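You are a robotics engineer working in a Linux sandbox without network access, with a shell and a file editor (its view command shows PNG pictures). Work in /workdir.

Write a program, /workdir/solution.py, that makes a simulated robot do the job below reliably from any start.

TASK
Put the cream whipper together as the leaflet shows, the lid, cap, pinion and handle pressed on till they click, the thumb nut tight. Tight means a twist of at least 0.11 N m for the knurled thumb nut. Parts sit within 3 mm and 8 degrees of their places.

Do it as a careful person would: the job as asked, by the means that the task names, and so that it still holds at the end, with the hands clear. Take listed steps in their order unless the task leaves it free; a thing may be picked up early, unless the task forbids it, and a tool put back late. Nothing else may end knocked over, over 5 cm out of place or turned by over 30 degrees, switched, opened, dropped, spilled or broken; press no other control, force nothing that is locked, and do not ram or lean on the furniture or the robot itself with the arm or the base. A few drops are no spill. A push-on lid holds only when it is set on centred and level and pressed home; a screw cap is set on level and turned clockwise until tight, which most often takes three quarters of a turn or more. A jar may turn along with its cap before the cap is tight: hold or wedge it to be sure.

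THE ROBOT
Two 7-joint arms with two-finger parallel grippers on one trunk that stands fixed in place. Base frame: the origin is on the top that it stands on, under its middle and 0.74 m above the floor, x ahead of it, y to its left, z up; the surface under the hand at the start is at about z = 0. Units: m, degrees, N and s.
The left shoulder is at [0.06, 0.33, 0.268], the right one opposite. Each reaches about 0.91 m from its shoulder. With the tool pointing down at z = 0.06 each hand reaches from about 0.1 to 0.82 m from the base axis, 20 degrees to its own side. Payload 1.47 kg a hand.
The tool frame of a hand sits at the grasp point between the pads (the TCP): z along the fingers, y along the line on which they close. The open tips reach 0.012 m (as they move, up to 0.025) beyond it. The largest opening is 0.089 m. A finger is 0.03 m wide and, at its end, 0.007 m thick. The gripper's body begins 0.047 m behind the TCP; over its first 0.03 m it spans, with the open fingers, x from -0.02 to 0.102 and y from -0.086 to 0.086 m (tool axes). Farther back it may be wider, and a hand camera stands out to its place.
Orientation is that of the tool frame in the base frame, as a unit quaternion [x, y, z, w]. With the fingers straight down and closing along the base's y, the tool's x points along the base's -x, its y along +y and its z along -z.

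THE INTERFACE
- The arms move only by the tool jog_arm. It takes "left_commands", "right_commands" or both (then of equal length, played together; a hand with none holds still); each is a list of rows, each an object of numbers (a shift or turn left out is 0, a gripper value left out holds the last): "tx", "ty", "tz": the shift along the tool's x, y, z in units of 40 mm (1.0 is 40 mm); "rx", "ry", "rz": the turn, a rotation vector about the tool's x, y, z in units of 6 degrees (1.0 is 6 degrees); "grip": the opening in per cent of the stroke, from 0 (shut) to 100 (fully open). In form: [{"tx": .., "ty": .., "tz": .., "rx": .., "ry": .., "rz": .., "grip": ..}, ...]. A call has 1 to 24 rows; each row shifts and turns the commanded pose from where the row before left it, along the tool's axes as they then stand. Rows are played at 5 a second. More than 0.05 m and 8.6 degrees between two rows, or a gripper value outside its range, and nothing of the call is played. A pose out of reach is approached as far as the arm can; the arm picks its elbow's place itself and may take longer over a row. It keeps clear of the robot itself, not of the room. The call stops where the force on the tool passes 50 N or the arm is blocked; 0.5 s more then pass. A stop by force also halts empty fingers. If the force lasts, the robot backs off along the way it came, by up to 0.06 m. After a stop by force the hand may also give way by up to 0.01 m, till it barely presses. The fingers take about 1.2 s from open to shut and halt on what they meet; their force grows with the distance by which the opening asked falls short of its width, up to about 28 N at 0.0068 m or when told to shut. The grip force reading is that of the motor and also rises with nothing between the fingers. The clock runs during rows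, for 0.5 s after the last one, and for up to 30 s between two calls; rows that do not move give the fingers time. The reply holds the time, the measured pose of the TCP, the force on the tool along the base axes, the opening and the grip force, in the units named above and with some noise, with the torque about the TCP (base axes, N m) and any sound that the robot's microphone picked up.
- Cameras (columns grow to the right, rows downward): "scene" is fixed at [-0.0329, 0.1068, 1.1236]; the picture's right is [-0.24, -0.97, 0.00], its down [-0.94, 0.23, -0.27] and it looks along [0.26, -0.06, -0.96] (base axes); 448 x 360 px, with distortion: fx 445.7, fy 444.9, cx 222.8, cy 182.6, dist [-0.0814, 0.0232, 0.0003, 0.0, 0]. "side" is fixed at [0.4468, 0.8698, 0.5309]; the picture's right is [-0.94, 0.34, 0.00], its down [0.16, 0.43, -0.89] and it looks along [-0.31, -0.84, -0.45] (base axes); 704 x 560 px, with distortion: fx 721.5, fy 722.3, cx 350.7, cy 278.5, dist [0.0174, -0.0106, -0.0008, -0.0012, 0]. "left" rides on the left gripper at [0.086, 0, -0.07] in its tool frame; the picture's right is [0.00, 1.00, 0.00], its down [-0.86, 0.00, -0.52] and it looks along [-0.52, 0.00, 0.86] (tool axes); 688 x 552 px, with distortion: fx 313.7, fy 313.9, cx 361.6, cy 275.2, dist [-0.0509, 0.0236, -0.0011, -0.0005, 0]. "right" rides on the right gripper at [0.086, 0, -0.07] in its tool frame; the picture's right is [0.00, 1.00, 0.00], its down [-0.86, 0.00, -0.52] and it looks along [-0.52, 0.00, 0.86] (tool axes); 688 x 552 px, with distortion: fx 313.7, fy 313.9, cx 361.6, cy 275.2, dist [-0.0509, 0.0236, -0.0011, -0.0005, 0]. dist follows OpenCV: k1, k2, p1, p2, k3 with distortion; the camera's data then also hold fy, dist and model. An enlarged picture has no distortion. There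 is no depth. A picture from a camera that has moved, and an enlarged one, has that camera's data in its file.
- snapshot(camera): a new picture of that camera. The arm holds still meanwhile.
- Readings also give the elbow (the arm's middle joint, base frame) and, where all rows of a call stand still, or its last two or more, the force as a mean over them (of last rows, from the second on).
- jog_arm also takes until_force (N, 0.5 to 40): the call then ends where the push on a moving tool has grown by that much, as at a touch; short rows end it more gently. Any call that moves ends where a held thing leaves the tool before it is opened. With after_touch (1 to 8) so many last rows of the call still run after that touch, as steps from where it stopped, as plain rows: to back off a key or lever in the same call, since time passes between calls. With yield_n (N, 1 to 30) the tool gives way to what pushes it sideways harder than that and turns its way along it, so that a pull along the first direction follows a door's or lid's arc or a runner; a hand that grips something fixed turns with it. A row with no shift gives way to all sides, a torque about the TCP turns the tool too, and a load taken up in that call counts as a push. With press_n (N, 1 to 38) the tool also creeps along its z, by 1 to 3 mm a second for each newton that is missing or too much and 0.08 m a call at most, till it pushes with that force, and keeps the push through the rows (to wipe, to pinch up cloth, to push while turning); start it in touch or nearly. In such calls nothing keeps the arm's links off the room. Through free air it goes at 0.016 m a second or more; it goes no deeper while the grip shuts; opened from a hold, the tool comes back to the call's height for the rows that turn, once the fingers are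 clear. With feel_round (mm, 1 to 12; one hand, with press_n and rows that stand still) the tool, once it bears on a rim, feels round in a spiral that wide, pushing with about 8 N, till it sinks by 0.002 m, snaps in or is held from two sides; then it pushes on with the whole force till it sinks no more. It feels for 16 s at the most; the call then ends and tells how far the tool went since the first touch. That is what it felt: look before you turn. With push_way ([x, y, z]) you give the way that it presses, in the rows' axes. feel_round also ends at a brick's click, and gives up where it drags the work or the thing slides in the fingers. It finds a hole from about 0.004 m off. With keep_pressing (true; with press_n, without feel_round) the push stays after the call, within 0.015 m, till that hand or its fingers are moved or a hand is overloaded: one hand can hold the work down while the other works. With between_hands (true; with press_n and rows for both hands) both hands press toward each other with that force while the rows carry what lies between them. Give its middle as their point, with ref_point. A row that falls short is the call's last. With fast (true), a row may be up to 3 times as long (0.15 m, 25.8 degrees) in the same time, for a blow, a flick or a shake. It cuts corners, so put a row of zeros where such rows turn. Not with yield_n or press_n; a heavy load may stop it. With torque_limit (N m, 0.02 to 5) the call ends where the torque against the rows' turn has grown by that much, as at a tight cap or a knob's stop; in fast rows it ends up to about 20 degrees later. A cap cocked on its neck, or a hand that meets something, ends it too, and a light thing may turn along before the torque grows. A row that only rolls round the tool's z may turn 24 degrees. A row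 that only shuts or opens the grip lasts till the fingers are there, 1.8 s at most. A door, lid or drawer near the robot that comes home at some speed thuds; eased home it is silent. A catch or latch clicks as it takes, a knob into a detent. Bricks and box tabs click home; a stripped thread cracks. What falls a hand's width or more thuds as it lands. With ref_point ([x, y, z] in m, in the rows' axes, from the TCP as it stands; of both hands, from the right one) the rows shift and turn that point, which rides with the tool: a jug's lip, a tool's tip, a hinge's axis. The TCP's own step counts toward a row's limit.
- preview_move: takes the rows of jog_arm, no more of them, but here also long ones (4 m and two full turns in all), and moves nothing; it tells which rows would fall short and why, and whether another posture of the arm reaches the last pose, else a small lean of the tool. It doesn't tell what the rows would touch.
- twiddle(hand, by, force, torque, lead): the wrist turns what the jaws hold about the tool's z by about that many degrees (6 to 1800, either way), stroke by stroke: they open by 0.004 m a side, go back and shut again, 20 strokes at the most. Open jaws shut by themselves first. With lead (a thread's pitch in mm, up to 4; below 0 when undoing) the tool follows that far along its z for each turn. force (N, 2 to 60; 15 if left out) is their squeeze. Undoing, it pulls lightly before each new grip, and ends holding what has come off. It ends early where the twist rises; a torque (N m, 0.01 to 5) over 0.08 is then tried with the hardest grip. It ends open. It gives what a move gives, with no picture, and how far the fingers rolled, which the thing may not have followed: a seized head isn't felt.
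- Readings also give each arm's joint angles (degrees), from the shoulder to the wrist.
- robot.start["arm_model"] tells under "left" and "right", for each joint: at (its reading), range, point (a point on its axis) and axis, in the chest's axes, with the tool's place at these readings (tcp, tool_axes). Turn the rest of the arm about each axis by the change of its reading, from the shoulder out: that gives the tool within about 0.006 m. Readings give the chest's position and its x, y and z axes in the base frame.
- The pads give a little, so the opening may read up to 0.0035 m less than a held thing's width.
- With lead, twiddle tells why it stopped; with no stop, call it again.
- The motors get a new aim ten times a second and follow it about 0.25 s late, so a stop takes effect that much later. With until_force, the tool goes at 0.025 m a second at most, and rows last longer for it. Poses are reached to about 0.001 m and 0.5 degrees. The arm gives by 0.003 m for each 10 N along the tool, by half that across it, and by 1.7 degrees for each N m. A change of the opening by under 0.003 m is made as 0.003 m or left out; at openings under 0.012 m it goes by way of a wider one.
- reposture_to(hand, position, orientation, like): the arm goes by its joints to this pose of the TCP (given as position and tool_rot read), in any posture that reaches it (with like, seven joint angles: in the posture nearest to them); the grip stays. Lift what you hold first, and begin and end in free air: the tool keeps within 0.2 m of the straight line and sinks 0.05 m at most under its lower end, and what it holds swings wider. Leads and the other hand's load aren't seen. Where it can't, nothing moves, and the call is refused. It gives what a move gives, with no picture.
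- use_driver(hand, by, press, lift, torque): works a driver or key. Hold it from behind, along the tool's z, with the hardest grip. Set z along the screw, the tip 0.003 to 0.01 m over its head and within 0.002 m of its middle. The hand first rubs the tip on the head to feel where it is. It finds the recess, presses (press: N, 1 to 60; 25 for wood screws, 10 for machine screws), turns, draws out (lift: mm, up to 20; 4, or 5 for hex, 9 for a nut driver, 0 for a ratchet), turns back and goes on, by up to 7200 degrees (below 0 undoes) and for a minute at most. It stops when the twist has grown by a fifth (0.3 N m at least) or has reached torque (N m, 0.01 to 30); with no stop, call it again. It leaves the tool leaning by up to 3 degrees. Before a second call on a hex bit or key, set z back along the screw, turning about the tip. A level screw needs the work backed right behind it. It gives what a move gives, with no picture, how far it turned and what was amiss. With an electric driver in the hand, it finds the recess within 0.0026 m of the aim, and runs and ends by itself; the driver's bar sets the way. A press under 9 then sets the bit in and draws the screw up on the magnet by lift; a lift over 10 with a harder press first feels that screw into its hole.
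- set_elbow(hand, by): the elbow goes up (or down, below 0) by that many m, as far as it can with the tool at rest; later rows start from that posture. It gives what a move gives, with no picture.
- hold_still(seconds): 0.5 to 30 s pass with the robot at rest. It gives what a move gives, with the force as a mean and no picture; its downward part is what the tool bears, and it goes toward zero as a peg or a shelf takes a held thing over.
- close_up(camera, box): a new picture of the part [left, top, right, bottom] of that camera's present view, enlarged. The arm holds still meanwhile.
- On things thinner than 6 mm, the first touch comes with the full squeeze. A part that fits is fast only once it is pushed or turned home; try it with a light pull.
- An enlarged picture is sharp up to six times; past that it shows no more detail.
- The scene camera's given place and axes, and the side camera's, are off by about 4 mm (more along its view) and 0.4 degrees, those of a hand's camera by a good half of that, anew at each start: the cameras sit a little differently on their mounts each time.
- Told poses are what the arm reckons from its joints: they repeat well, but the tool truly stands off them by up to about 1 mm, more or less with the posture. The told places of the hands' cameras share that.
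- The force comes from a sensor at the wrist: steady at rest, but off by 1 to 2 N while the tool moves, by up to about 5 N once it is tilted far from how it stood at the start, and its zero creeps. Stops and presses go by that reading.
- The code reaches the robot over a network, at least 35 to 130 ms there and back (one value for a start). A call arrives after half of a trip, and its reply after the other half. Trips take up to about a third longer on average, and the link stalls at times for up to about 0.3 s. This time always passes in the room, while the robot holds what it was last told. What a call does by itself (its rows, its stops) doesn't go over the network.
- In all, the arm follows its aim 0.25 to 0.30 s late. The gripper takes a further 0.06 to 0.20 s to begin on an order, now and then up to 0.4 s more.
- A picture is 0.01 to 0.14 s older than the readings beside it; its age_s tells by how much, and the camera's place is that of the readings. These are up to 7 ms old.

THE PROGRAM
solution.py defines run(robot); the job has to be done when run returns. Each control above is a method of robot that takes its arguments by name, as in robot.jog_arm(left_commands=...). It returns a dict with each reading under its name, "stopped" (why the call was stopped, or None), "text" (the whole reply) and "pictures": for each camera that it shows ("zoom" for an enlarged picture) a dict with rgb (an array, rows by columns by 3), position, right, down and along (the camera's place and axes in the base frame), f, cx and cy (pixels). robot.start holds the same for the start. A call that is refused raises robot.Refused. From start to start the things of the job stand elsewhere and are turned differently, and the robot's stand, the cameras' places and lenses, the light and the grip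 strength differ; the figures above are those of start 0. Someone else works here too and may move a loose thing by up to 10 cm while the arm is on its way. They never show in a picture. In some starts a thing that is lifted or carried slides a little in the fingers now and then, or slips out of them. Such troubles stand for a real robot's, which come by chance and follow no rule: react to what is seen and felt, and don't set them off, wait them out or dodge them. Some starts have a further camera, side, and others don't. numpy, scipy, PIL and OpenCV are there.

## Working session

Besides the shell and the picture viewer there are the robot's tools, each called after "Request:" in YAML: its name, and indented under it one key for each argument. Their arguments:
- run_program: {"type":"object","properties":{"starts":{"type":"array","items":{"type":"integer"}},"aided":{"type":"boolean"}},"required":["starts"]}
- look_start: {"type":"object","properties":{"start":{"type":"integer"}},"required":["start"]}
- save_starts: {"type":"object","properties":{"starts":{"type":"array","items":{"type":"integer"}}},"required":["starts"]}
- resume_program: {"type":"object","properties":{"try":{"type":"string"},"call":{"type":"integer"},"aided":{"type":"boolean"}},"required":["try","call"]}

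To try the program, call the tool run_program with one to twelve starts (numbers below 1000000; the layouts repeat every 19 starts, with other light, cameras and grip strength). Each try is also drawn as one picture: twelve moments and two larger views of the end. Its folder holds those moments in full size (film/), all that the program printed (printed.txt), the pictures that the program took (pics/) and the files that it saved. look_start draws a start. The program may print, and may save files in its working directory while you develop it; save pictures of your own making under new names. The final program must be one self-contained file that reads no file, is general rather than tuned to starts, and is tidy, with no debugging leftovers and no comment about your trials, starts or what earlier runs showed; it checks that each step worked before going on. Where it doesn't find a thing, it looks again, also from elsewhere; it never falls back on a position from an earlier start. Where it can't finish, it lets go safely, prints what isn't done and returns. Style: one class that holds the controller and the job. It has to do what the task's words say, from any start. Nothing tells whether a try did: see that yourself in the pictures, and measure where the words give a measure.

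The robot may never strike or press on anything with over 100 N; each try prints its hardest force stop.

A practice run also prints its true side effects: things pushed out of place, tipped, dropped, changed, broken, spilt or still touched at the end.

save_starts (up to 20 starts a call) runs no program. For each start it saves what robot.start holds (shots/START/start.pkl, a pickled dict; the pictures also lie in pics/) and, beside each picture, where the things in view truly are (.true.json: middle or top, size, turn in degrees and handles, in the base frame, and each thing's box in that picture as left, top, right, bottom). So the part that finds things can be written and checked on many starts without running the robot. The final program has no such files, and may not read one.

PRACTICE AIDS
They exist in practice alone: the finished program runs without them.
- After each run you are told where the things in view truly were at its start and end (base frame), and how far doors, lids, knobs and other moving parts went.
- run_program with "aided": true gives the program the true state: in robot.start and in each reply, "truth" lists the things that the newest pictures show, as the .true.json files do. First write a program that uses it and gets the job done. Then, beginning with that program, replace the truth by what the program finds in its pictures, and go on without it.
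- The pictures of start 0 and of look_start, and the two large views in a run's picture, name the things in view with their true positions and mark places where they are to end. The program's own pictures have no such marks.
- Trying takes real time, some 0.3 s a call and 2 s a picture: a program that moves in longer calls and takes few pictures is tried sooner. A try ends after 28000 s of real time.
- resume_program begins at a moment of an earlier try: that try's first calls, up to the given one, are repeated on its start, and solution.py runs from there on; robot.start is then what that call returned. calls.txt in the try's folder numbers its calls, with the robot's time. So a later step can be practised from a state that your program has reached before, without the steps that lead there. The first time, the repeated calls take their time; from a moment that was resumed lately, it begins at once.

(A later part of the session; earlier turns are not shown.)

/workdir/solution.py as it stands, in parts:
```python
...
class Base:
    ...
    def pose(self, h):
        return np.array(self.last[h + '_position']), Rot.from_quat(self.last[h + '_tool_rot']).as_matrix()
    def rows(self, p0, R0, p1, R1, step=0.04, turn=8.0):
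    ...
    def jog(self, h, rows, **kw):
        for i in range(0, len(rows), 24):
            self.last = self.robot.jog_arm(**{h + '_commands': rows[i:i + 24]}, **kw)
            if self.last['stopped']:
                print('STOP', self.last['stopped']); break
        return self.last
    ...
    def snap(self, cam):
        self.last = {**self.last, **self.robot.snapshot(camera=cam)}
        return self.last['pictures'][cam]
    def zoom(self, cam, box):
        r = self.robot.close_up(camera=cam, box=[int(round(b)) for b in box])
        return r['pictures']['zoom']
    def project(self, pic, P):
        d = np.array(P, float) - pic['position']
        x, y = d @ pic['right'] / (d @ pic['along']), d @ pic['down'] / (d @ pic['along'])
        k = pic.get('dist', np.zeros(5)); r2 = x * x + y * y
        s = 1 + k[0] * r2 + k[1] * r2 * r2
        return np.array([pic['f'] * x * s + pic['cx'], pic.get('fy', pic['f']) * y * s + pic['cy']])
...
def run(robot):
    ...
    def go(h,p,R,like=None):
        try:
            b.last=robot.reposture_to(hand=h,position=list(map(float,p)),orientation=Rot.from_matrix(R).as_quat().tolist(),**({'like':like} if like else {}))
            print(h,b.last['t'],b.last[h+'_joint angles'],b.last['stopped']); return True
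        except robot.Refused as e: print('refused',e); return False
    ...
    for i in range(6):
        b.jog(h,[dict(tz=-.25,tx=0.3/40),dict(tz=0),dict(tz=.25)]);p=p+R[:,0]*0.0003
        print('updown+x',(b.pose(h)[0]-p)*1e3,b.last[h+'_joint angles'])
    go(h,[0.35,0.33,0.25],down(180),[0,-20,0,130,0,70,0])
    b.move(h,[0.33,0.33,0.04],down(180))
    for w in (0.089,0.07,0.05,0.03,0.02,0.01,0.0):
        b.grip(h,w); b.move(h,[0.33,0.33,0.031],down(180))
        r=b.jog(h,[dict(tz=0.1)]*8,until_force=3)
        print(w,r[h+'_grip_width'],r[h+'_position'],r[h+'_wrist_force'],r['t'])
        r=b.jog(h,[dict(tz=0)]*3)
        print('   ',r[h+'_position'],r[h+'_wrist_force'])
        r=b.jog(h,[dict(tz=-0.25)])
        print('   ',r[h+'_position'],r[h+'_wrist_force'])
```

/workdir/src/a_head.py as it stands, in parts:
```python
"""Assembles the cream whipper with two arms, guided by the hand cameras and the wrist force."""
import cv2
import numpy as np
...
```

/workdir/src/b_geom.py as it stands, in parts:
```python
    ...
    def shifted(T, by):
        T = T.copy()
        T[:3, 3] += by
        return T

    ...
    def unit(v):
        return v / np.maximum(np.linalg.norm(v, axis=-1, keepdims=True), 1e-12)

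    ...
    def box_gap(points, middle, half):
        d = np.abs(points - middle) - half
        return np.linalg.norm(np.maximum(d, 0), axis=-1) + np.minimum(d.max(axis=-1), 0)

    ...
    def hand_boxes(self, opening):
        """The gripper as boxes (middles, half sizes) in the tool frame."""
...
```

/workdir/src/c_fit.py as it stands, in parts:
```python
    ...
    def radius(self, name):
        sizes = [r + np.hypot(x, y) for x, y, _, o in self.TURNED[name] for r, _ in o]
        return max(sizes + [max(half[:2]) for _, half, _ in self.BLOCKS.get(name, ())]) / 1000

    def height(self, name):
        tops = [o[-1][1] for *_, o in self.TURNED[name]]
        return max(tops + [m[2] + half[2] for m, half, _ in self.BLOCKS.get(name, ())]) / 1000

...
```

View /workdir/v/a.png

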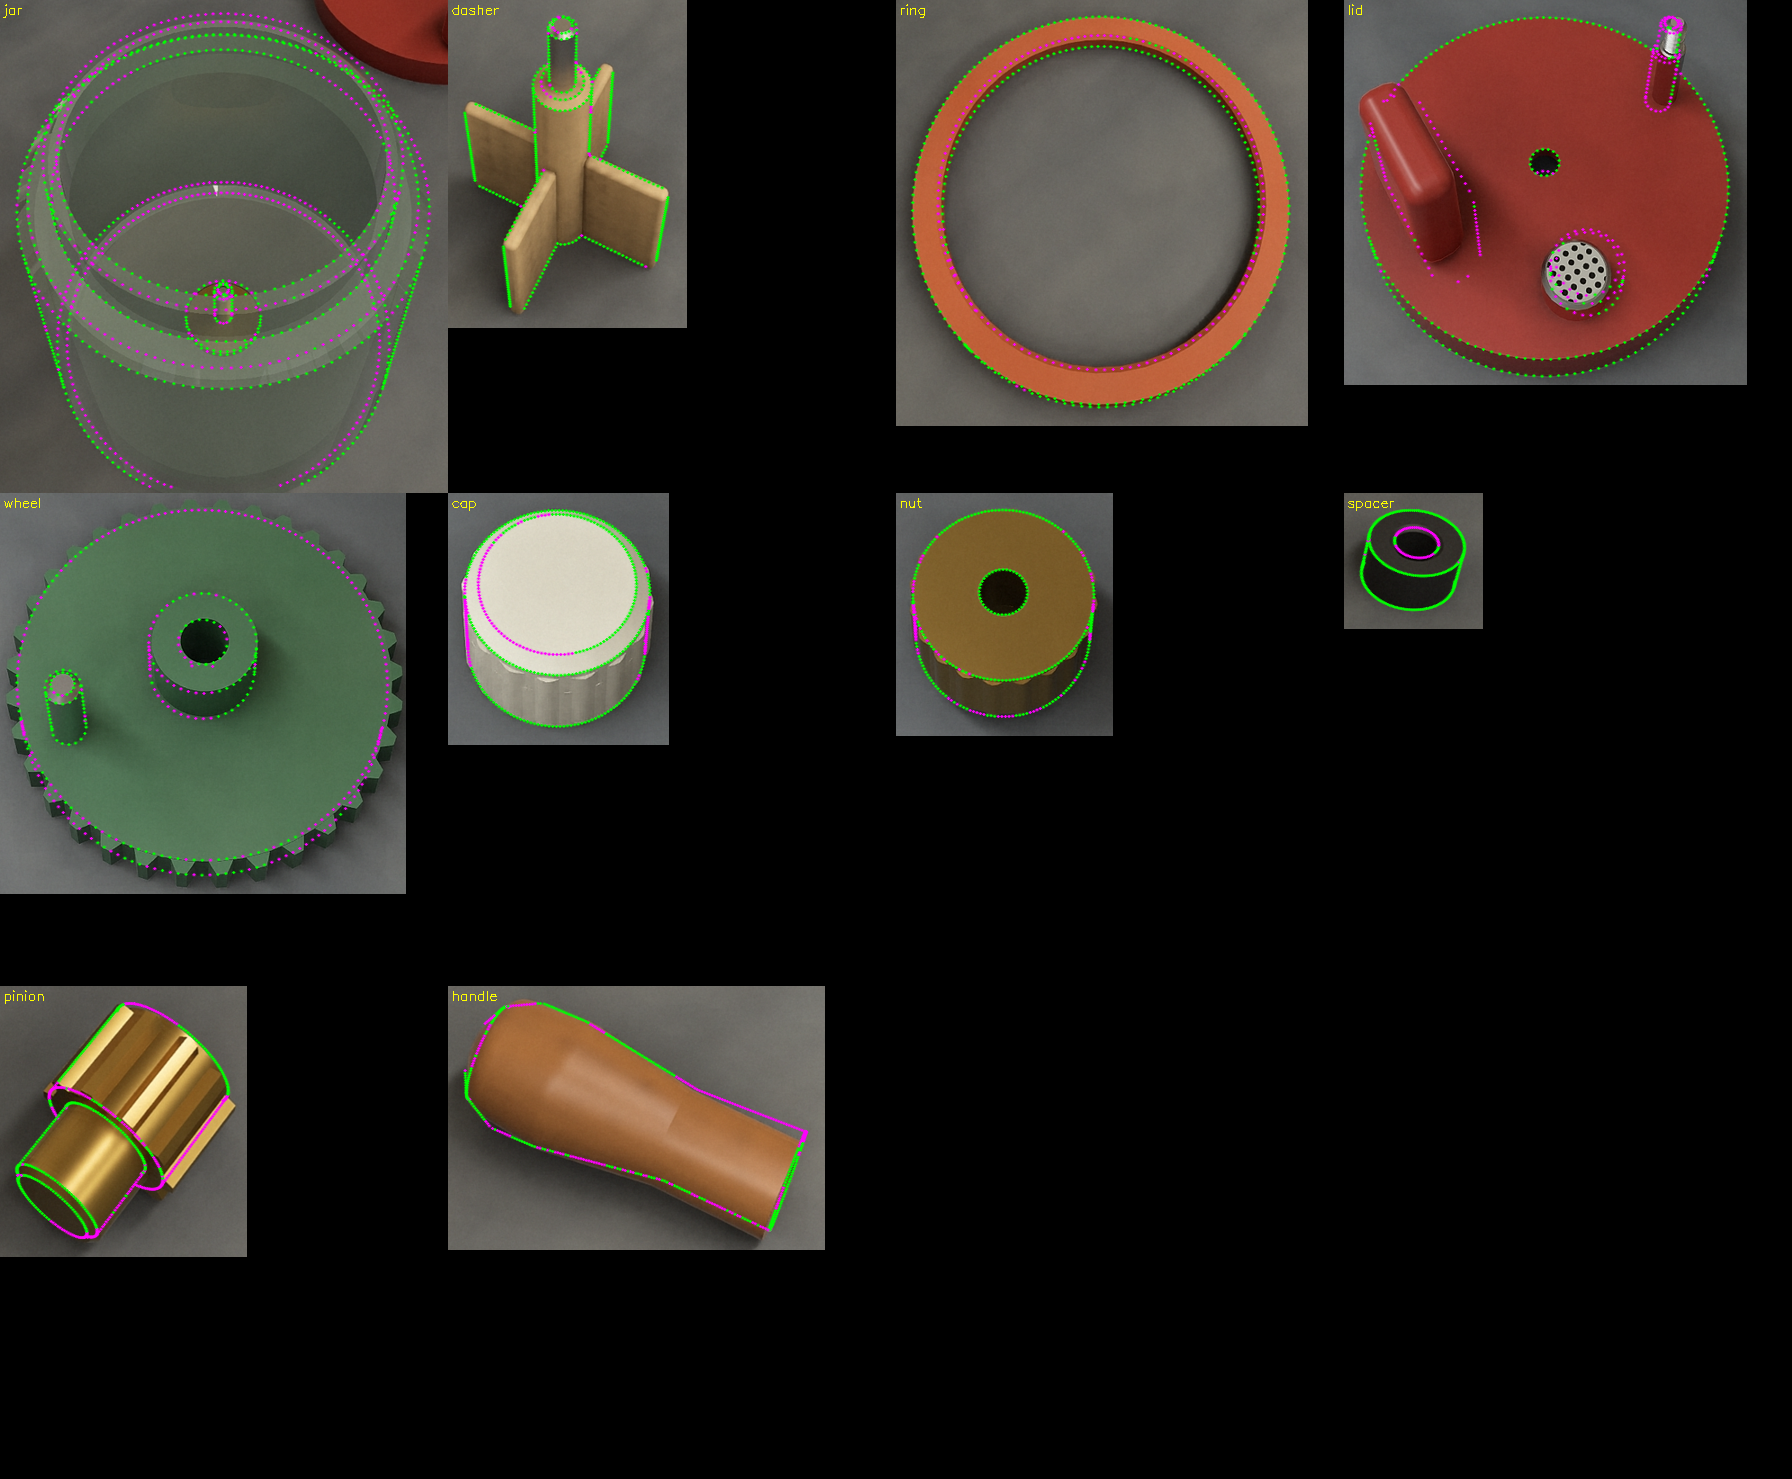

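```bash
cd /workdir; cat > src/a_init.py <<'E'

    HANDS = ('left', 'right')
    STROKE = .089

    def __init__(self, robot):
        self.robot = robot
        self.state = dict(robot.start)
        self.arms, self.lenses, self.mounts, self.corrections, self.aims = {}, {}, {}, {}, {}
        for hand in self.HANDS:
            arm = {key: np.array(value, float) for key, value in robot.start['arm_model'][hand].items()}
            arm['point'] += robot.start['chest position']
            arm['tool'] = self.pose(robot.start[hand + '_position'])
            arm['tool'][:3, :3] = Rotation.from_matrix(arm['tool_axes'].T).as_matrix()
            pic = robot.start['pictures'][hand]
            self.arms[hand], self.aims[hand] = arm, arm['tool']
            self.lenses[hand] = {key: pic[key] for key in ('f', 'fy', 'cx', 'cy', 'dist', 'rgb')}
            self.mounts[hand] = np.linalg.inv(arm['tool']) @ self.camera_pose(pic)
            self.corrections[hand] = np.eye(4)
        self.parts = {}      # name: pose of each part that stands by itself or is built in
        self.built = ['jar']
        self.held = None     # (hand, name, pose in the tool frame)
        self.scenery = {}    # name: points that the hands keep clear of
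        self.skins = {name: self.skin(name) for name in self.TURNED}
E
cat > src/d_plan.py <<'E'

    # ------------------------------------------------------------------ reach and clearance

    def skin(self, name):
        """Points spread over a part's surface, in its own frame."""
        points = []
        for x, y, bore, outline in self.TURNED[name]:
            o = np.array([*outline, (bore, outline[-1][1])], float)
            for a, b in zip(o, o[1:]):
                for r, z in np.linspace(a, b, int(np.linalg.norm(b - a) / 6) + 2):
                    turn = np.linspace(0, 2 * np.pi, int(r * 1.1) + 4, endpoint=False)
                    points.append(np.c_[x + r * np.cos(turn), y + r * np.sin(turn), z + 0 * turn])
        for middle, half, _ in self.BLOCKS.get(name, ()):
            grid = np.meshgrid(*(np.linspace(-h, h, int(h / 3) + 2) for h in half))
            points.append(np.stack(grid, -1).reshape(-1, 3) + middle)
        return np.unique(np.vstack(points).round(1), axis=0) / 1000

    def obstacles(self, skip=()):
        """Balls (x, y, z, radius) over all that stands on the table, the robot's fixed parts too."""
        balls = [(x, y, .097, .018) for x in np.arange(-.1, .07, .02) for y in (-.015, .015)]
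        balls += [(-.005 - .26 * z, 0, .11 + z, .026) for z in np.arange(0, .7, .025)]
        balls += [(0, 0, .02, .06)]
        for arm in self.arms.values():
            x, y = arm['point'][0, :2]
            balls += [(x, y, z, .05) for z in np.arange(.03, .22, .03)]
            balls += [(x + .057 * np.cos(a), y + .057 * np.sin(a), .004, .008) for a in np.arange(0, 6.3, .2)]
            balls += [(x - .075, y, .035, .035)]
        points = [self.put(T, self.skins[name]) for name, T in self.parts.items() if name not in skip]
        return np.vstack([balls, *self.scenery.values(), *(np.c_[p, np.zeros(len(p))] for p in points)])

    def hand_gap(self, T, opening, balls):
        """The gripper's clearance at a pose; its body counts 6 mm bigger than it is."""
        middles, halves = self.hand_boxes(opening)
        padding = np.where(np.isin(np.arange(len(middles)), (5, 6, 7, 8)), 0, .006)
        floor = self.put(T, middles)[:, 2] - halves @ np.abs(T[2, :3]) - padding
        gap = (floor + (padding == 0) * .02).min()
        local = (balls[:, :3] - T[:3, 3]) @ T[:3, :3]
        near = self.box_gap(local, (.027, 0, -.122), (.085, .09, .148)) < balls[:, 3] + .025
        if near.any():
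            gaps = self.box_gap(local[near, None], middles, halves) - padding - balls[near, 3:]
            gap = min(gap, gaps.min())
        return min(gap, .02)

    def load_gap(self, name, T, balls):
        """The clearance of a carried part, taken as a cylinder."""
        local = (balls[:, :3] - T[:3, 3]) @ T[:3, :3]
        half = self.height(name) / 2
        d = np.c_[np.hypot(local[:, 0], local[:, 1]) - self.radius(name), np.abs(local[:, 2] - half) - half]
        return (np.linalg.norm(np.maximum(d, 0), axis=1) - balls[:, 3]).min()

    def chain(self, hand, q):
        """Joint places, joint axes and tool poses for rows of joint angles."""
        arm = self.arms[hand]
        R, t = np.tile(np.eye(3), (len(q), 1, 1)), np.zeros((len(q), 3))
        places, axes = [], []
        for point, axis, turn in zip(arm['point'], self.unit(arm['axis']), np.radians(q - arm['at']).T):
            places.append(R @ point + t)
            axes.append(R @ axis)
            R = R @ Rotation.from_rotvec(turn[:, None] * axis).as_matrix()
            t = places[-1] - R @ point
        T = np.tile(np.eye(4), (len(q), 1, 1))
        T[:, :3, :3], T[:, :3, 3] = R, t
        return np.stack(places, 1), np.stack(axes, 1), T @ arm['tool']

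    def solve(self, hand, q, targets, rounds, free=np.ones(7)):
        """Joint angles near q that reach the targets, and which of them do."""
        for _ in range(rounds):
            places, axes, T = self.chain(hand, q)
            turn = Rotation.from_matrix(targets[..., :3, :3] @ T[:, :3, :3].transpose(0, 2, 1)).as_rotvec()
            miss = np.c_[targets[..., :3, 3] - T[:, :3, 3], .2 * turn]
            J = np.concatenate([np.cross(axes, T[:, None, :3, 3] - places), .2 * axes], 2) * free[:, None]
            step = J @ np.linalg.solve(J.transpose(0, 2, 1) @ J + 1e-4 * np.eye(6), miss[..., None])
            step = np.degrees(step[..., 0])
            q = q + step * np.minimum(1, 25 / (np.abs(step).max(1, keepdims=True) + 1e-9))
        return q, np.linalg.norm(miss, axis=1) < .001

    def arm_balls(self, hand, q):
        """Balls over the shoulder (0-2), upper arm (3-5), elbow (6-7), forearm (8-11) and wrist."""
        places, axes, T = self.chain(hand, q)
        shoulder, top, elbow, wrist = (places[:, i] for i in (1, 2, 3, 5))
        back = axes[:, 4] * np.sign(((elbow - wrist) * axes[:, 4]).sum(1, keepdims=True))
        centres = ([shoulder + k * axes[:, 1] for k in (-.045, 0, .045)]
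                   + [shoulder + k * (top - shoulder) for k in (.25, .5, .75)]
                   + [elbow + k * axes[:, 3] for k in (-.035, .035)]
                   + [wrist + k * back for k in (.28, .21, .14, .07)]
                   + [wrist + k * axes[:, 5] for k in (-.025, .025)] + [T[:, :3, 3] - .22 * T[:, :3, 2]])
        return np.stack(centres, 1), np.array([.055] * 8 + [.045] * 7), T

    def arm_gap(self, hand, q, opening, balls):
        """For rows of joint angles: the clearance of the arm from itself and from the balls."""
        centres, radii, T = self.arm_balls(hand, q)
        apart = np.linalg.norm(centres[:, 10:, None] - centres[:, None, :5], axis=-1)
        gaps = [(apart - radii[10:, None] - radii[:5]).min((1, 2))]
        local = (centres[:, :11] - T[:, None, :3, 3]) @ T[:, :3, :3]
        gaps.append((self.box_gap(local[:, :, None], *self.hand_boxes(opening)) - radii[:11, None]).min((1, 2)))
        moving = centres[:, 5:]
        gaps.append((moving[..., 2] - radii[5:] - .02).min(1))
        balls = balls[balls[:, 2] + balls[:, 3] > moving[..., 2].min() - .09]
        balls = np.vstack([balls[balls[:, 3] > 0], balls[balls[:, 3] == 0][::9] + [0, 0, 0, .015]])
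        if len(balls):
            squares = (moving ** 2).sum(-1)[..., None] + (balls[:, :3] ** 2).sum(1) - 2 * moving @ balls[:, :3].T
            gaps.append((np.sqrt(np.abs(squares)) - radii[5:, None] - balls[:, 3]).min((1, 2)))
        return np.min(gaps, 0)

    def postures(self, hand, path, opening, balls):
        """The best joint angles at the path's first pose from which the arm can follow all of it,
        with their cost; None if there are none."""
        arm, end = self.arms[hand], path[-1]
        sign = arm['axis'][0, 2]
        wrist = end[:3, 3] - .2 * end[:3, 2] - arm['point'][0]
        bearing = np.degrees(np.arctan2(wrist[1], wrist[0]))
        seeds = np.array([(bearing - .9 * swivel, -25, swivel, 130, roll, -70 if roll else 70, 0)
                          for swivel in (0, 15, -15, 35, -35, 60, -60, 90, -90) for roll in (0, 150, -150)], float)
        seeds[:, 0:5:2] *= sign
        R = self.chain(hand, seeds)[2][:, :3, :3].transpose(0, 2, 1) @ end[:3, :3]
        seeds[:, 6] = -sign * np.degrees(np.arctan2(R[:, 1, 0] - R[:, 0, 1], R[:, 0, 0] + R[:, 1, 1]))
        seeds[:, 6] *= -sign * np.sign(arm['axis'][6] @ arm['tool'][:3, 2])
        q, fine = self.solve(hand, seeds, end, 18, np.array([1, 1, 0, 1, 1, 1, 1]))
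        q[:, 0::2] = (q[:, 0::2] + 180) % 360 - 180
        cost = np.abs(q[:, 2]) / 100 + np.abs(q[:, 4]) / 300
        room, gap = np.full(len(q), 25.0), np.full(len(q), .03)
        for T in path[::-1]:
            q, reached = self.solve(hand, q, T, 5)
            room = np.minimum(room, np.minimum(q - arm['range'][:, 0], arm['range'][:, 1] - q).min(1))
            room = np.minimum(room, q[:, 3] - 25)
            fine &= reached & (room > 3)
            if not fine.any():
                return None
            q, cost, room, gap, fine = (a[fine] for a in (q, cost, room, gap, fine))
            gap = np.minimum(gap, self.arm_gap(hand, q, opening, balls))
            fine = gap > 0
        cost = np.where(fine, cost + (25 - room) / 25 + (.03 - gap) * 40, np.inf)
        return (q[cost.argmin()], cost.min()) if fine.any() else None

    def way_in(self, T, back):
        """The poses from travelling height down to T; the last stretch runs along the fingers."""
        hover = self.shifted(T, -back * T[:3, 2])
        rise = max(self.travel_height() - hover[2, 3], 0)
        return [self.shifted(hover, (0, 0, rise)), self.shifted(hover, (0, 0, rise / 2)), hover,
                self.shifted(T, -back * T[:3, 2] * .6), self.shifted(T, -back * T[:3, 2] * .3), T]

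    def travel_height(self):
        tallest = max([.13] + [T[2, 3] + self.height(name) for name, T in self.parts.items()])
        hang = .03
        if self.held:
            hang = max(hang, self.put(self.held[2], self.skins[self.held[1]])[:, 2].max())
        return tallest + hang + .05

    def ranked(self, options, balls):
        """Yields those options that are clear and in reach, the best first. An option is a dict
        with hand, tool, opening, back (the length of the approach) and cost."""
        waiting = [(o['cost'], i, 0, o) for i, o in enumerate(options)]
        heapq.heapify(waiting)
        while waiting:
            cost, i, stage, o = heapq.heappop(waiting)
            if stage == 0:
                o['path'] = self.way_in(o['tool'], o['back'])
                gap = .02
                for T in o['path'][::-1]:
                    gap = min(gap, self.hand_gap(T, o['opening'], balls))
                    if 'load' in o:
                        gap = min(gap, self.load_gap(o['load'][0], T @ o['load'][1], balls))
                    if gap < .002:
                        break
                else:
                    heapq.heappush(waiting, (cost + max(.012 - gap, 0) * 120, i, 1, o))
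            elif stage == 1:
                found = self.postures(o['hand'], o['path'], o['opening'], balls)
                if found:
                    o['joints'] = found[0]
                    heapq.heappush(waiting, (cost + found[1], i, 2, o))
            else:
                yield o

    def tool_pose(self, place, yaw, tilt=0.0):
        """The tool with its camera side toward yaw, leaning away from that side by tilt degrees."""
        return self.pose(place, yaw, -tilt) @ np.diag([1.0, -1, -1, 1])
E
cat > src/e_move.py <<'E'

    # ------------------------------------------------------------------ moving

    def call(self, control, **arguments):
        reply = getattr(self.robot, control)(**arguments)
        self.state.update(reply)
        return reply

    def tool(self, hand):
        T = self.pose(self.state[hand + '_position'])
        T[:3, :3] = Rotation.from_quat(self.state[hand + '_tool_rot']).as_matrix()
        return T

    def opening(self, hand):
        return self.state[hand + '_grip_width']

    def apart(self, A, B):
        """The distance and the angle between two poses."""
        turn = Rotation.from_matrix(A[:3, :3].T @ B[:3, :3]).magnitude()
        return np.linalg.norm(A[:3, 3] - B[:3, 3]), np.degrees(turn)

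    def rows(self, A, B, step, turn=8.0):
        """The rows of a straight move from A to B."""
        way, angle = self.apart(A, B)
        count = int(max(way / step, angle / turn)) + 1
        spin = Rotation.from_matrix(A[:3, :3].T @ B[:3, :3]).as_rotvec() / count
        shift = (B[:3, 3] - A[:3, 3]) @ A[:3, :3] / count
        return [dict(zip(('tx', 'ty', 'tz', 'rx', 'ry', 'rz'),
                         np.r_[Rotation.from_rotvec(-i * spin).apply(shift) / .04, np.degrees(spin) / 6].tolist()))
                for i in range(count)]

    def jog(self, hand, rows, **options):
        for i in range(0, len(rows), 24):
            reply = self.call('jog_arm', **{hand + '_commands': rows[i:i + 24]}, **options)
            if reply['stopped']:
                break
        return reply

    def move(self, hand, T, step=.035, **options):
        """Goes straight to T; tells whether it got there."""
        reply = self.jog(hand, self.rows(self.aims[hand], T, step), **options)
        way, angle = self.apart(self.tool(hand), T)
        there = not reply['stopped'] and way < .004 and angle < 2
        self.aims[hand] = T if there else self.tool(hand)
        return there

    def grip(self, hand, opening):
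        return self.jog(hand, [{'grip': float(np.clip(opening / self.STROKE * 100, 0, 100))}])

    def in_reach(self, hand, path):
        poses = [self.aims[hand], *path]
        rows = [self.rows(A, B, 9, 999)[0] for A, B in zip(poses, poses[1:])]
        return 'short' not in self.robot.preview_move(**{hand + '_commands': rows})['text']

    def swing_is_clear(self, hand, start, end, balls):
        """Whether the hand and its load clear everything while the joints go from start to end."""
        steps = int(np.abs(end - start).max() / 5) + 3
        for T in self.chain(hand, np.linspace(start, end, steps))[2]:
            if self.hand_gap(T, self.opening(hand), balls[balls[:, 3] < .018]) < .012:
                return False
            if self.held and self.held[0] == hand and self.load_gap(self.held[1], T @ self.held[2], balls) < .012:
                return False
        return True

    def travel(self, hand, T, joints):
        """Rises, goes by the joints to a posture over T, and comes down to T."""
        balls, here = self.obstacles(), self.aims[hand]
        now = np.array([self.state[hand + '_joint angles']])
        for level in self.travel_height() + np.array([0, .05, .1, .16, .22]):
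            over = [self.shifted(P, (0, 0, max(level - P[2, 3], 0))) for P in (here, T)]
            start, end = self.solve(hand, np.vstack([now, joints]), np.array(over), 8)[0]
            if self.swing_is_clear(hand, start, end, balls):
                break
        if over[0][2, 3] > here[2, 3] + .003:
            self.move(hand, over[0])
        try:
            reply = self.call('reposture_to', hand=hand, position=over[1][:3, 3].tolist(), like=end.tolist(),
                              orientation=Rotation.from_matrix(over[1][:3, :3]).as_quat().tolist())
        except self.robot.Refused:
            return False
        there = not reply['stopped'] and self.apart(self.tool(hand), over[1])[0] < .004
        self.aims[hand] = over[1] if there else self.tool(hand)
        return there and (over[1][2, 3] < T[2, 3] + .003 or self.move(hand, T))

    def park(self, hand):
        """Takes an arm out to its own side."""
        side = np.sign(self.arms[hand]['point'][0, 1])
        joints = np.array([-75.0, -25, 0, 115, 0, 90, 0])
        T = self.chain(hand, joints[None])[2][0]
        if self.apart(self.tool(hand), T)[0] > .02 and not self.travel(hand, T, joints):
            self.move(hand, self.shifted(self.aims[hand], (0, side * .05, .05)))

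    def approach(self, options, balls=None):
        """Takes a hand to the hovering pose of the best option that the arm can really follow."""
        balls = self.obstacles() if balls is None else balls
        for o in itertools.islice(self.ranked(options, balls), 8):
            hand = o['hand']
            self.park(self.other(hand))
            if self.travel(hand, o['path'][0], o['joints']) and self.in_reach(hand, o['path'][2::3]):
                if not (self.held and self.held[0] == hand) and abs(self.opening(hand) - o['opening']) > .002:
                    self.grip(hand, o['opening'])
                if self.move(hand, o['path'][2]):
                    return o
        return None

    def other(self, hand):
        return self.HANDS[hand == 'left']

    # ------------------------------------------------------------------ pictures

    def camera_pose(self, pic):
        T = self.pose(pic['position'])
        T[:3, :3] = Rotation.from_matrix(np.c_[pic['right'], pic['down'], pic['along']]).as_matrix()
        return T

    def prepared(self, camera, pic):
        """The picture with its camera's corrected pose and, of a hand's camera, the tool's pose."""
        pic = dict(pic, eye=self.camera_pose(pic))
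        if camera in self.HANDS:
            pic.update(tool=pic['eye'] @ np.linalg.inv(self.mounts[camera]), opening=self.opening(camera),
                       eye=pic['eye'] @ self.corrections[camera])
        return pic

    def snapshot(self, camera):
        return self.prepared(camera, self.call('snapshot', camera=camera)['pictures'][camera])

    def close_up(self, hand, things, margin):
        """An enlarged picture of the given parts with a margin round them."""
        lens = dict(self.lenses[hand], eye=self.tool(hand) @ self.mounts[hand] @ self.corrections[hand])
        pixels, depth = self.project(lens, np.vstack([self.put(T, self.skins[name]) for name, T in things]))
        size = np.array(lens['rgb'].shape[1::-1])
        pad = (margin * lens['f'] / np.maximum(depth, .05))[:, None]
        low, high = np.clip((pixels - pad).min(0), 0, size), np.clip((pixels + pad).max(0), 0, size)
        half = size / 2 * np.clip(((high - low) / size).max(), 1 / 5.5, .98)
        centre = np.clip((low + high) / 2, half, size - half)
        box = np.r_[centre - half, centre + half].round().astype(int).tolist()
        return self.prepared(hand, self.call('close_up', camera=hand, box=box)['pictures']['zoom'])
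E
sed -i 's/^import cv2$/import heapq\nimport itertools\n\nimport cv2/' src/a_head.py
cat > dev/tail.py <<'E'


import json, time
np.set_printoptions(precision=2, suppress=True, linewidth=200)
class Dev(Whipper):
    count = 0
    def keep(self, pic, tag='', **extra):
        self.count += 1
        name = 'k%03d_%s' % (self.count, tag)
        cv2.imwrite(name + '.png', pic['rgb'][..., ::-1])
        d = {k: v for k, v in {**pic, **extra}.items() if k != 'rgb' and isinstance(k, str)}
        json.dump(d, open(name + '.json', 'w'), default=lambda v: v.tolist())
        return name
    def from_truth(self):
        for t in self.robot.start['truth']:
            n = t['name'].split()[-1]
            if n in self.TURNED:
                self.parts[n] = self.pose([*t['centre'][:2], 0], t['yaw'])
                if t['tilt'] > 20:
                    self.parts[n] = self.pose(t['centre'], t['yaw'], t['tilt']) @ self.pose([0, 0, -self.height(n) / 2])
            elif n == 'leaflet':
                u, v = np.meshgrid(np.linspace(-.21, .21, 22), np.linspace(0, 1, 17))
                P = self.put(self.pose([*t['centre'][:2], 0], t['yaw']), np.c_[u.ravel(), (v.ravel() - .5) * .193, v.ravel() * .265])
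                self.scenery['leaflet'] = np.c_[P, np.full(len(P), .014)]
E
cat > dev/mk.sh <<'E'
#!/bin/bash
# mk.sh experiment.py : solution.py = class + dev tail + experiment
cd /workdir; cat src/*.py dev/tail.py $1 > solution.py; python3 -m py_compile solution.py
E
chmod +x dev/mk.sh
cat > dev/e7.py <<'E'
def run(robot):
    w = Dev(robot); w.from_truth()
    w.park('left'); w.park('right')
    print(w.state['text'])
    h='left'
    for n in ('lid','ring','jar','dasher','wheel','cap','nut','spacer','pinion','handle'):
        T=w.parts[n]; c=w.middle(n,T); top=c[2]*2
        views=[(0,0,.06),(120,0,.06),(240,0,.06),(60,-25,.08),(200,-25,.08),(300,15,.10)]
        if n in('lid','ring'): views+=[(0,0,.22),(120,0,.22),(240,0,.22)]
        for yaw,tilt,d in views:
            opts=[]
            for dy in range(-40,41,20):
                G=w.tool_pose([c[0],c[1],max(top,.03)+.02],yaw+dy,tilt)
                G=w.shifted(G,-d*G[:3,2])
                opts.append(dict(hand=h,tool=G,opening=.089,back=.001,cost=abs(dy)/30))
            t0=time.process_time()
            o=w.approach(opts)
            if o is None: print(n,yaw,'none'); continue
            print(n,yaw,o['joints'].round(),w.state[h+'_joint angles'],round(time.process_time()-t0,2))
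            w.keep(w.close_up(h,[(n,T)],.01),n,guess=T,hand=h)
E
dev/mk.sh dev/e7.py
```

```text
(no output)
```

Request:
run_program:
  starts: [1]
  aided: true

```text
start 1: the program ran to its end; ended at 385 s after 316 calls; force stops 0; side effects: none; picture: runs/008_start1/film.png
truly, at the start (base frame, m): whipper jar middle [0.296, 0.096, 0.055], turned 125.0 degrees; wooden dasher middle [0.221, 0.271, 0.062], turned -87.0 degrees; rubber sealing ring middle [0.271, 0.428, 0.004], turned 175.0 degrees; black spacer middle [0.154, 0.082, 0.005], turned 160.0 degrees; crank wheel middle [0.123, -0.014, 0.012], turned -84.0 degrees; whipper lid middle [0.308, -0.087, 0.028], turned -165.0 degrees; strainer cap middle [0.458, -0.112, 0.009], turned -171.0 degrees; brass pinion middle [0.348, 0.24, 0.01], turned -156.0 degrees; knurled thumb nut middle [0.454, 0.009, 0.008], turned 91.0 degrees; crank handle middle [0.083, 0.101, 0.009], turned 124.0 degrees; whipper leaflet middle [0.608, 0.083, 0.133], turned -93.0 degrees
truly, at the end (base frame, m): whipper jar middle [0.296, 0.096, 0.055], turned 125.0 degrees; wooden dasher middle [0.221, 0.271, 0.062], turned -87.0 degrees; rubber sealing ring middle [0.271, 0.428, 0.004], turned 175.0 degrees; black spacer middle [0.154, 0.082, 0.005], turned 160.0 degrees; crank wheel middle [0.123, -0.014, 0.012], turned -84.0 degrees; whipper lid middle [0.308, -0.087, 0.028], turned -165.0 degrees; strainer cap middle [0.458, -0.112, 0.009], turned -171.0 degrees; brass pinion middle [0.348, 0.24, 0.01], turned -156.0 degrees; knurled thumb nut middle [0.454, 0.009, 0.008], turned 91.0 degrees; crank handle middle [0.083, 0.101, 0.009], turned 124.0 degrees
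6.] [56.7, 25.3, 2.2, 104.2, -33.9, 50.5, -79.3] 0.04
cap 300 [ 47.  10.  -0. 112.   5.  43. -17.] [46.9, 14.9, -0.3, 116.8, 6.4, 33.8, -18.2] 0.03
nut 0 [ 39.   8.  -0. 110.   0.  62.  39.] [39.1, 15.5, 0.1, 117.8, -0.2, 46.4, 39.2] 0.03
nut 120 [ 39.   8.  -0. 110.   0.  62. 159.] [38.9, 15.6, 0.2, 117.6, 0.0, 46.7, 159.1] 0.04
nut 240 [ 39.   8.  -0. 110.   0.  62. -81.] [35.1, 15.7, 4.3, 117.7, -1.7, 46.6, -79.3] 0.05
nut 60 [ 26.   9.  -1. 112.  28.  65.  72.] [25.4, 15.7, 0.8, 117.0, 31.2, 53.5, 65.9] 0.04
nut 200 [ 50.   0.   1. 124. -31.  52. -90.] [33.9, 8.9, 16.4, 128.3, -41.2, 41.7, -79.0] 0.04
nut 300 [ 36.  -5.  -0. 130.   9.  42. -30.] [34.4, 1.0, 2.1, 134.7, 11.6, 31.1, -32.6] 0.04
spacer 0 [ 69. -42.   0. 155.   0.  67.  69.] [65.6, -31.6, 4.1, 166.5, 3.2, 45.1, 67.0] 0.04
spacer 120 [  83.  -43.  -12.  155.   -9.   67. -162.] [82.6, -32.2, -15.2, 166.1, -11.2, 45.8, -162.4] 0.08
spacer 240 [ 69. -42.   0. 155.   0.  67. -51.] [67.6, -31.2, 2.1, 166.2, 1.2, 45.3, -51.7] 0.04
spacer 60 [ 42. -57.  -0. 166.  27.  68.  92.] [42.8, -47.3, 3.2, 176.0, 35.3, 50.3, 82.4] 0.08
spacer 200 [ 97. -44.   0. 159. -26.  71. -73.] [92.4, -34.3, 2.6, 167.8, -30.1, 52.9, -65.6] 0.04
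spacer 300 [107. -74. -27. 167. -36.  74.  43.] [100.5, -70.7, -33.6, 176.6, -43.4, 61.9, 42.4] 0.11
pinion 0 [ 17. -33.   0. 150.   0.  63.  17.] [16.3, -22.1, 1.1, 159.9, 0.5, 42.3, 17.0] 0.04
pinion 120 [ 17. -33.   0. 150.   0.  63. 137.] [15.8, -21.9, 1.8, 159.6, 0.8, 42.6, 136.7] 0.04
pinion 240 [  17.  -33.    0.  150.    0.   63. -103.] [17.6, -22.2, -0.4, 159.9, -0.2, 42.4, -102.7] 0.06
pinion 60 [ -3. -20.  -1. 140.  21.  75.  48.] [-4.3, -10.9, 1.9, 147.4, 24.8, 60.0, 41.8] 0.04
pinion 200 [ 54. -20.  -5. 144. 147. -51.  89.] [48.2, -9.6, 3.9, 152.7, 138.7, -36.5, 106.0] 0.09
pinion 300 [  5. -46.   0. 160.  15.  58. -62.] [7.4, -40.5, -1.0, 168.1, 16.5, 44.5, -64.2] 0.05
handle 0 [ 84. -51.   0. 160.   0.  71.  84.] [84.9, -42.0, -0.8, 172.5, -0.7, 49.6, 84.8] 0.04
handle 120 [  84.  -51.    0.  160.    0.   71. -156.] [85.0, -42.0, -0.9, 172.3, -0.7, 49.9, -155.2] 0.05
handle 240 [ 84. -51.   0. 160.   0.  71. -16.] [82.2, -41.7, 2.5, 172.3, 2.2, 49.7, -17.5] 0.04
handle 60 [  50.  -34.   -5.  154. -154.  -55.  -89.] [51.5, -23.1, -13.1, 164.4, -147.5, -38.7, -106.4] 0.1
handle 200 [115. -43.   1. 157. -22.  78. -58.] [109.5, -34.1, 3.8, 166.5, -24.3, 60.1, -52.9] 0.06
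handle 300 [103. -67.   0. 168. -14.  72.  66.] [99.2, -65.1, 3.3, 177.9, -11.7, 60.6, 66.1] 0.11
```

```bash
cd /workdir && ls -la && wc -l src/*.py dev/*.py
```

```text
total 84
drwxr-xr-x 10 agent agent  4096 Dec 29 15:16 .
drwxr-xr-x 22 root  root   4096 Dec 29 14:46 ..
drwxr-xr-x  2 agent agent  4096 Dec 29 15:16 __pycache__
drwxr-xr-x  2 agent agent  4096 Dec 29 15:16 dev
drwxr-xr-x  2 agent agent  4096 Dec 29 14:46 pics
drwxr-xr-x  9 agent agent  4096 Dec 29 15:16 runs
drwxr-xr-x 21 agent agent  4096 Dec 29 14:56 shots
-rw-r--r--  1 agent agent 36504 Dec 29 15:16 solution.py
drwxr-xr-x  2 agent agent  4096 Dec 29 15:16 src
drwxr-xr-x  3 agent agent  4096 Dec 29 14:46 start0
-rw-r--r--  1 agent agent   484 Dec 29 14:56 tab.py
drwxr-xr-x  2 agent agent  4096 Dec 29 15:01 v
   36 src/a_head.py
   23 src/a_init.py
  108 src/b_geom.py
  157 src/c_fit.py
  177 src/d_plan.py
  137 src/e_move.py
   66 dev/base.py
   16 dev/e1.py
   16 dev/e2.py
   16 dev/e3.py
   36 dev/e4.py
   26 dev/e5.py
   45 dev/e6.py
   20 dev/e7.py
   14 dev/mont.py
   37 dev/off.py
   16 dev/t.py
   24 dev/tail.py
   38 dev/vis.py
 1008 total
```

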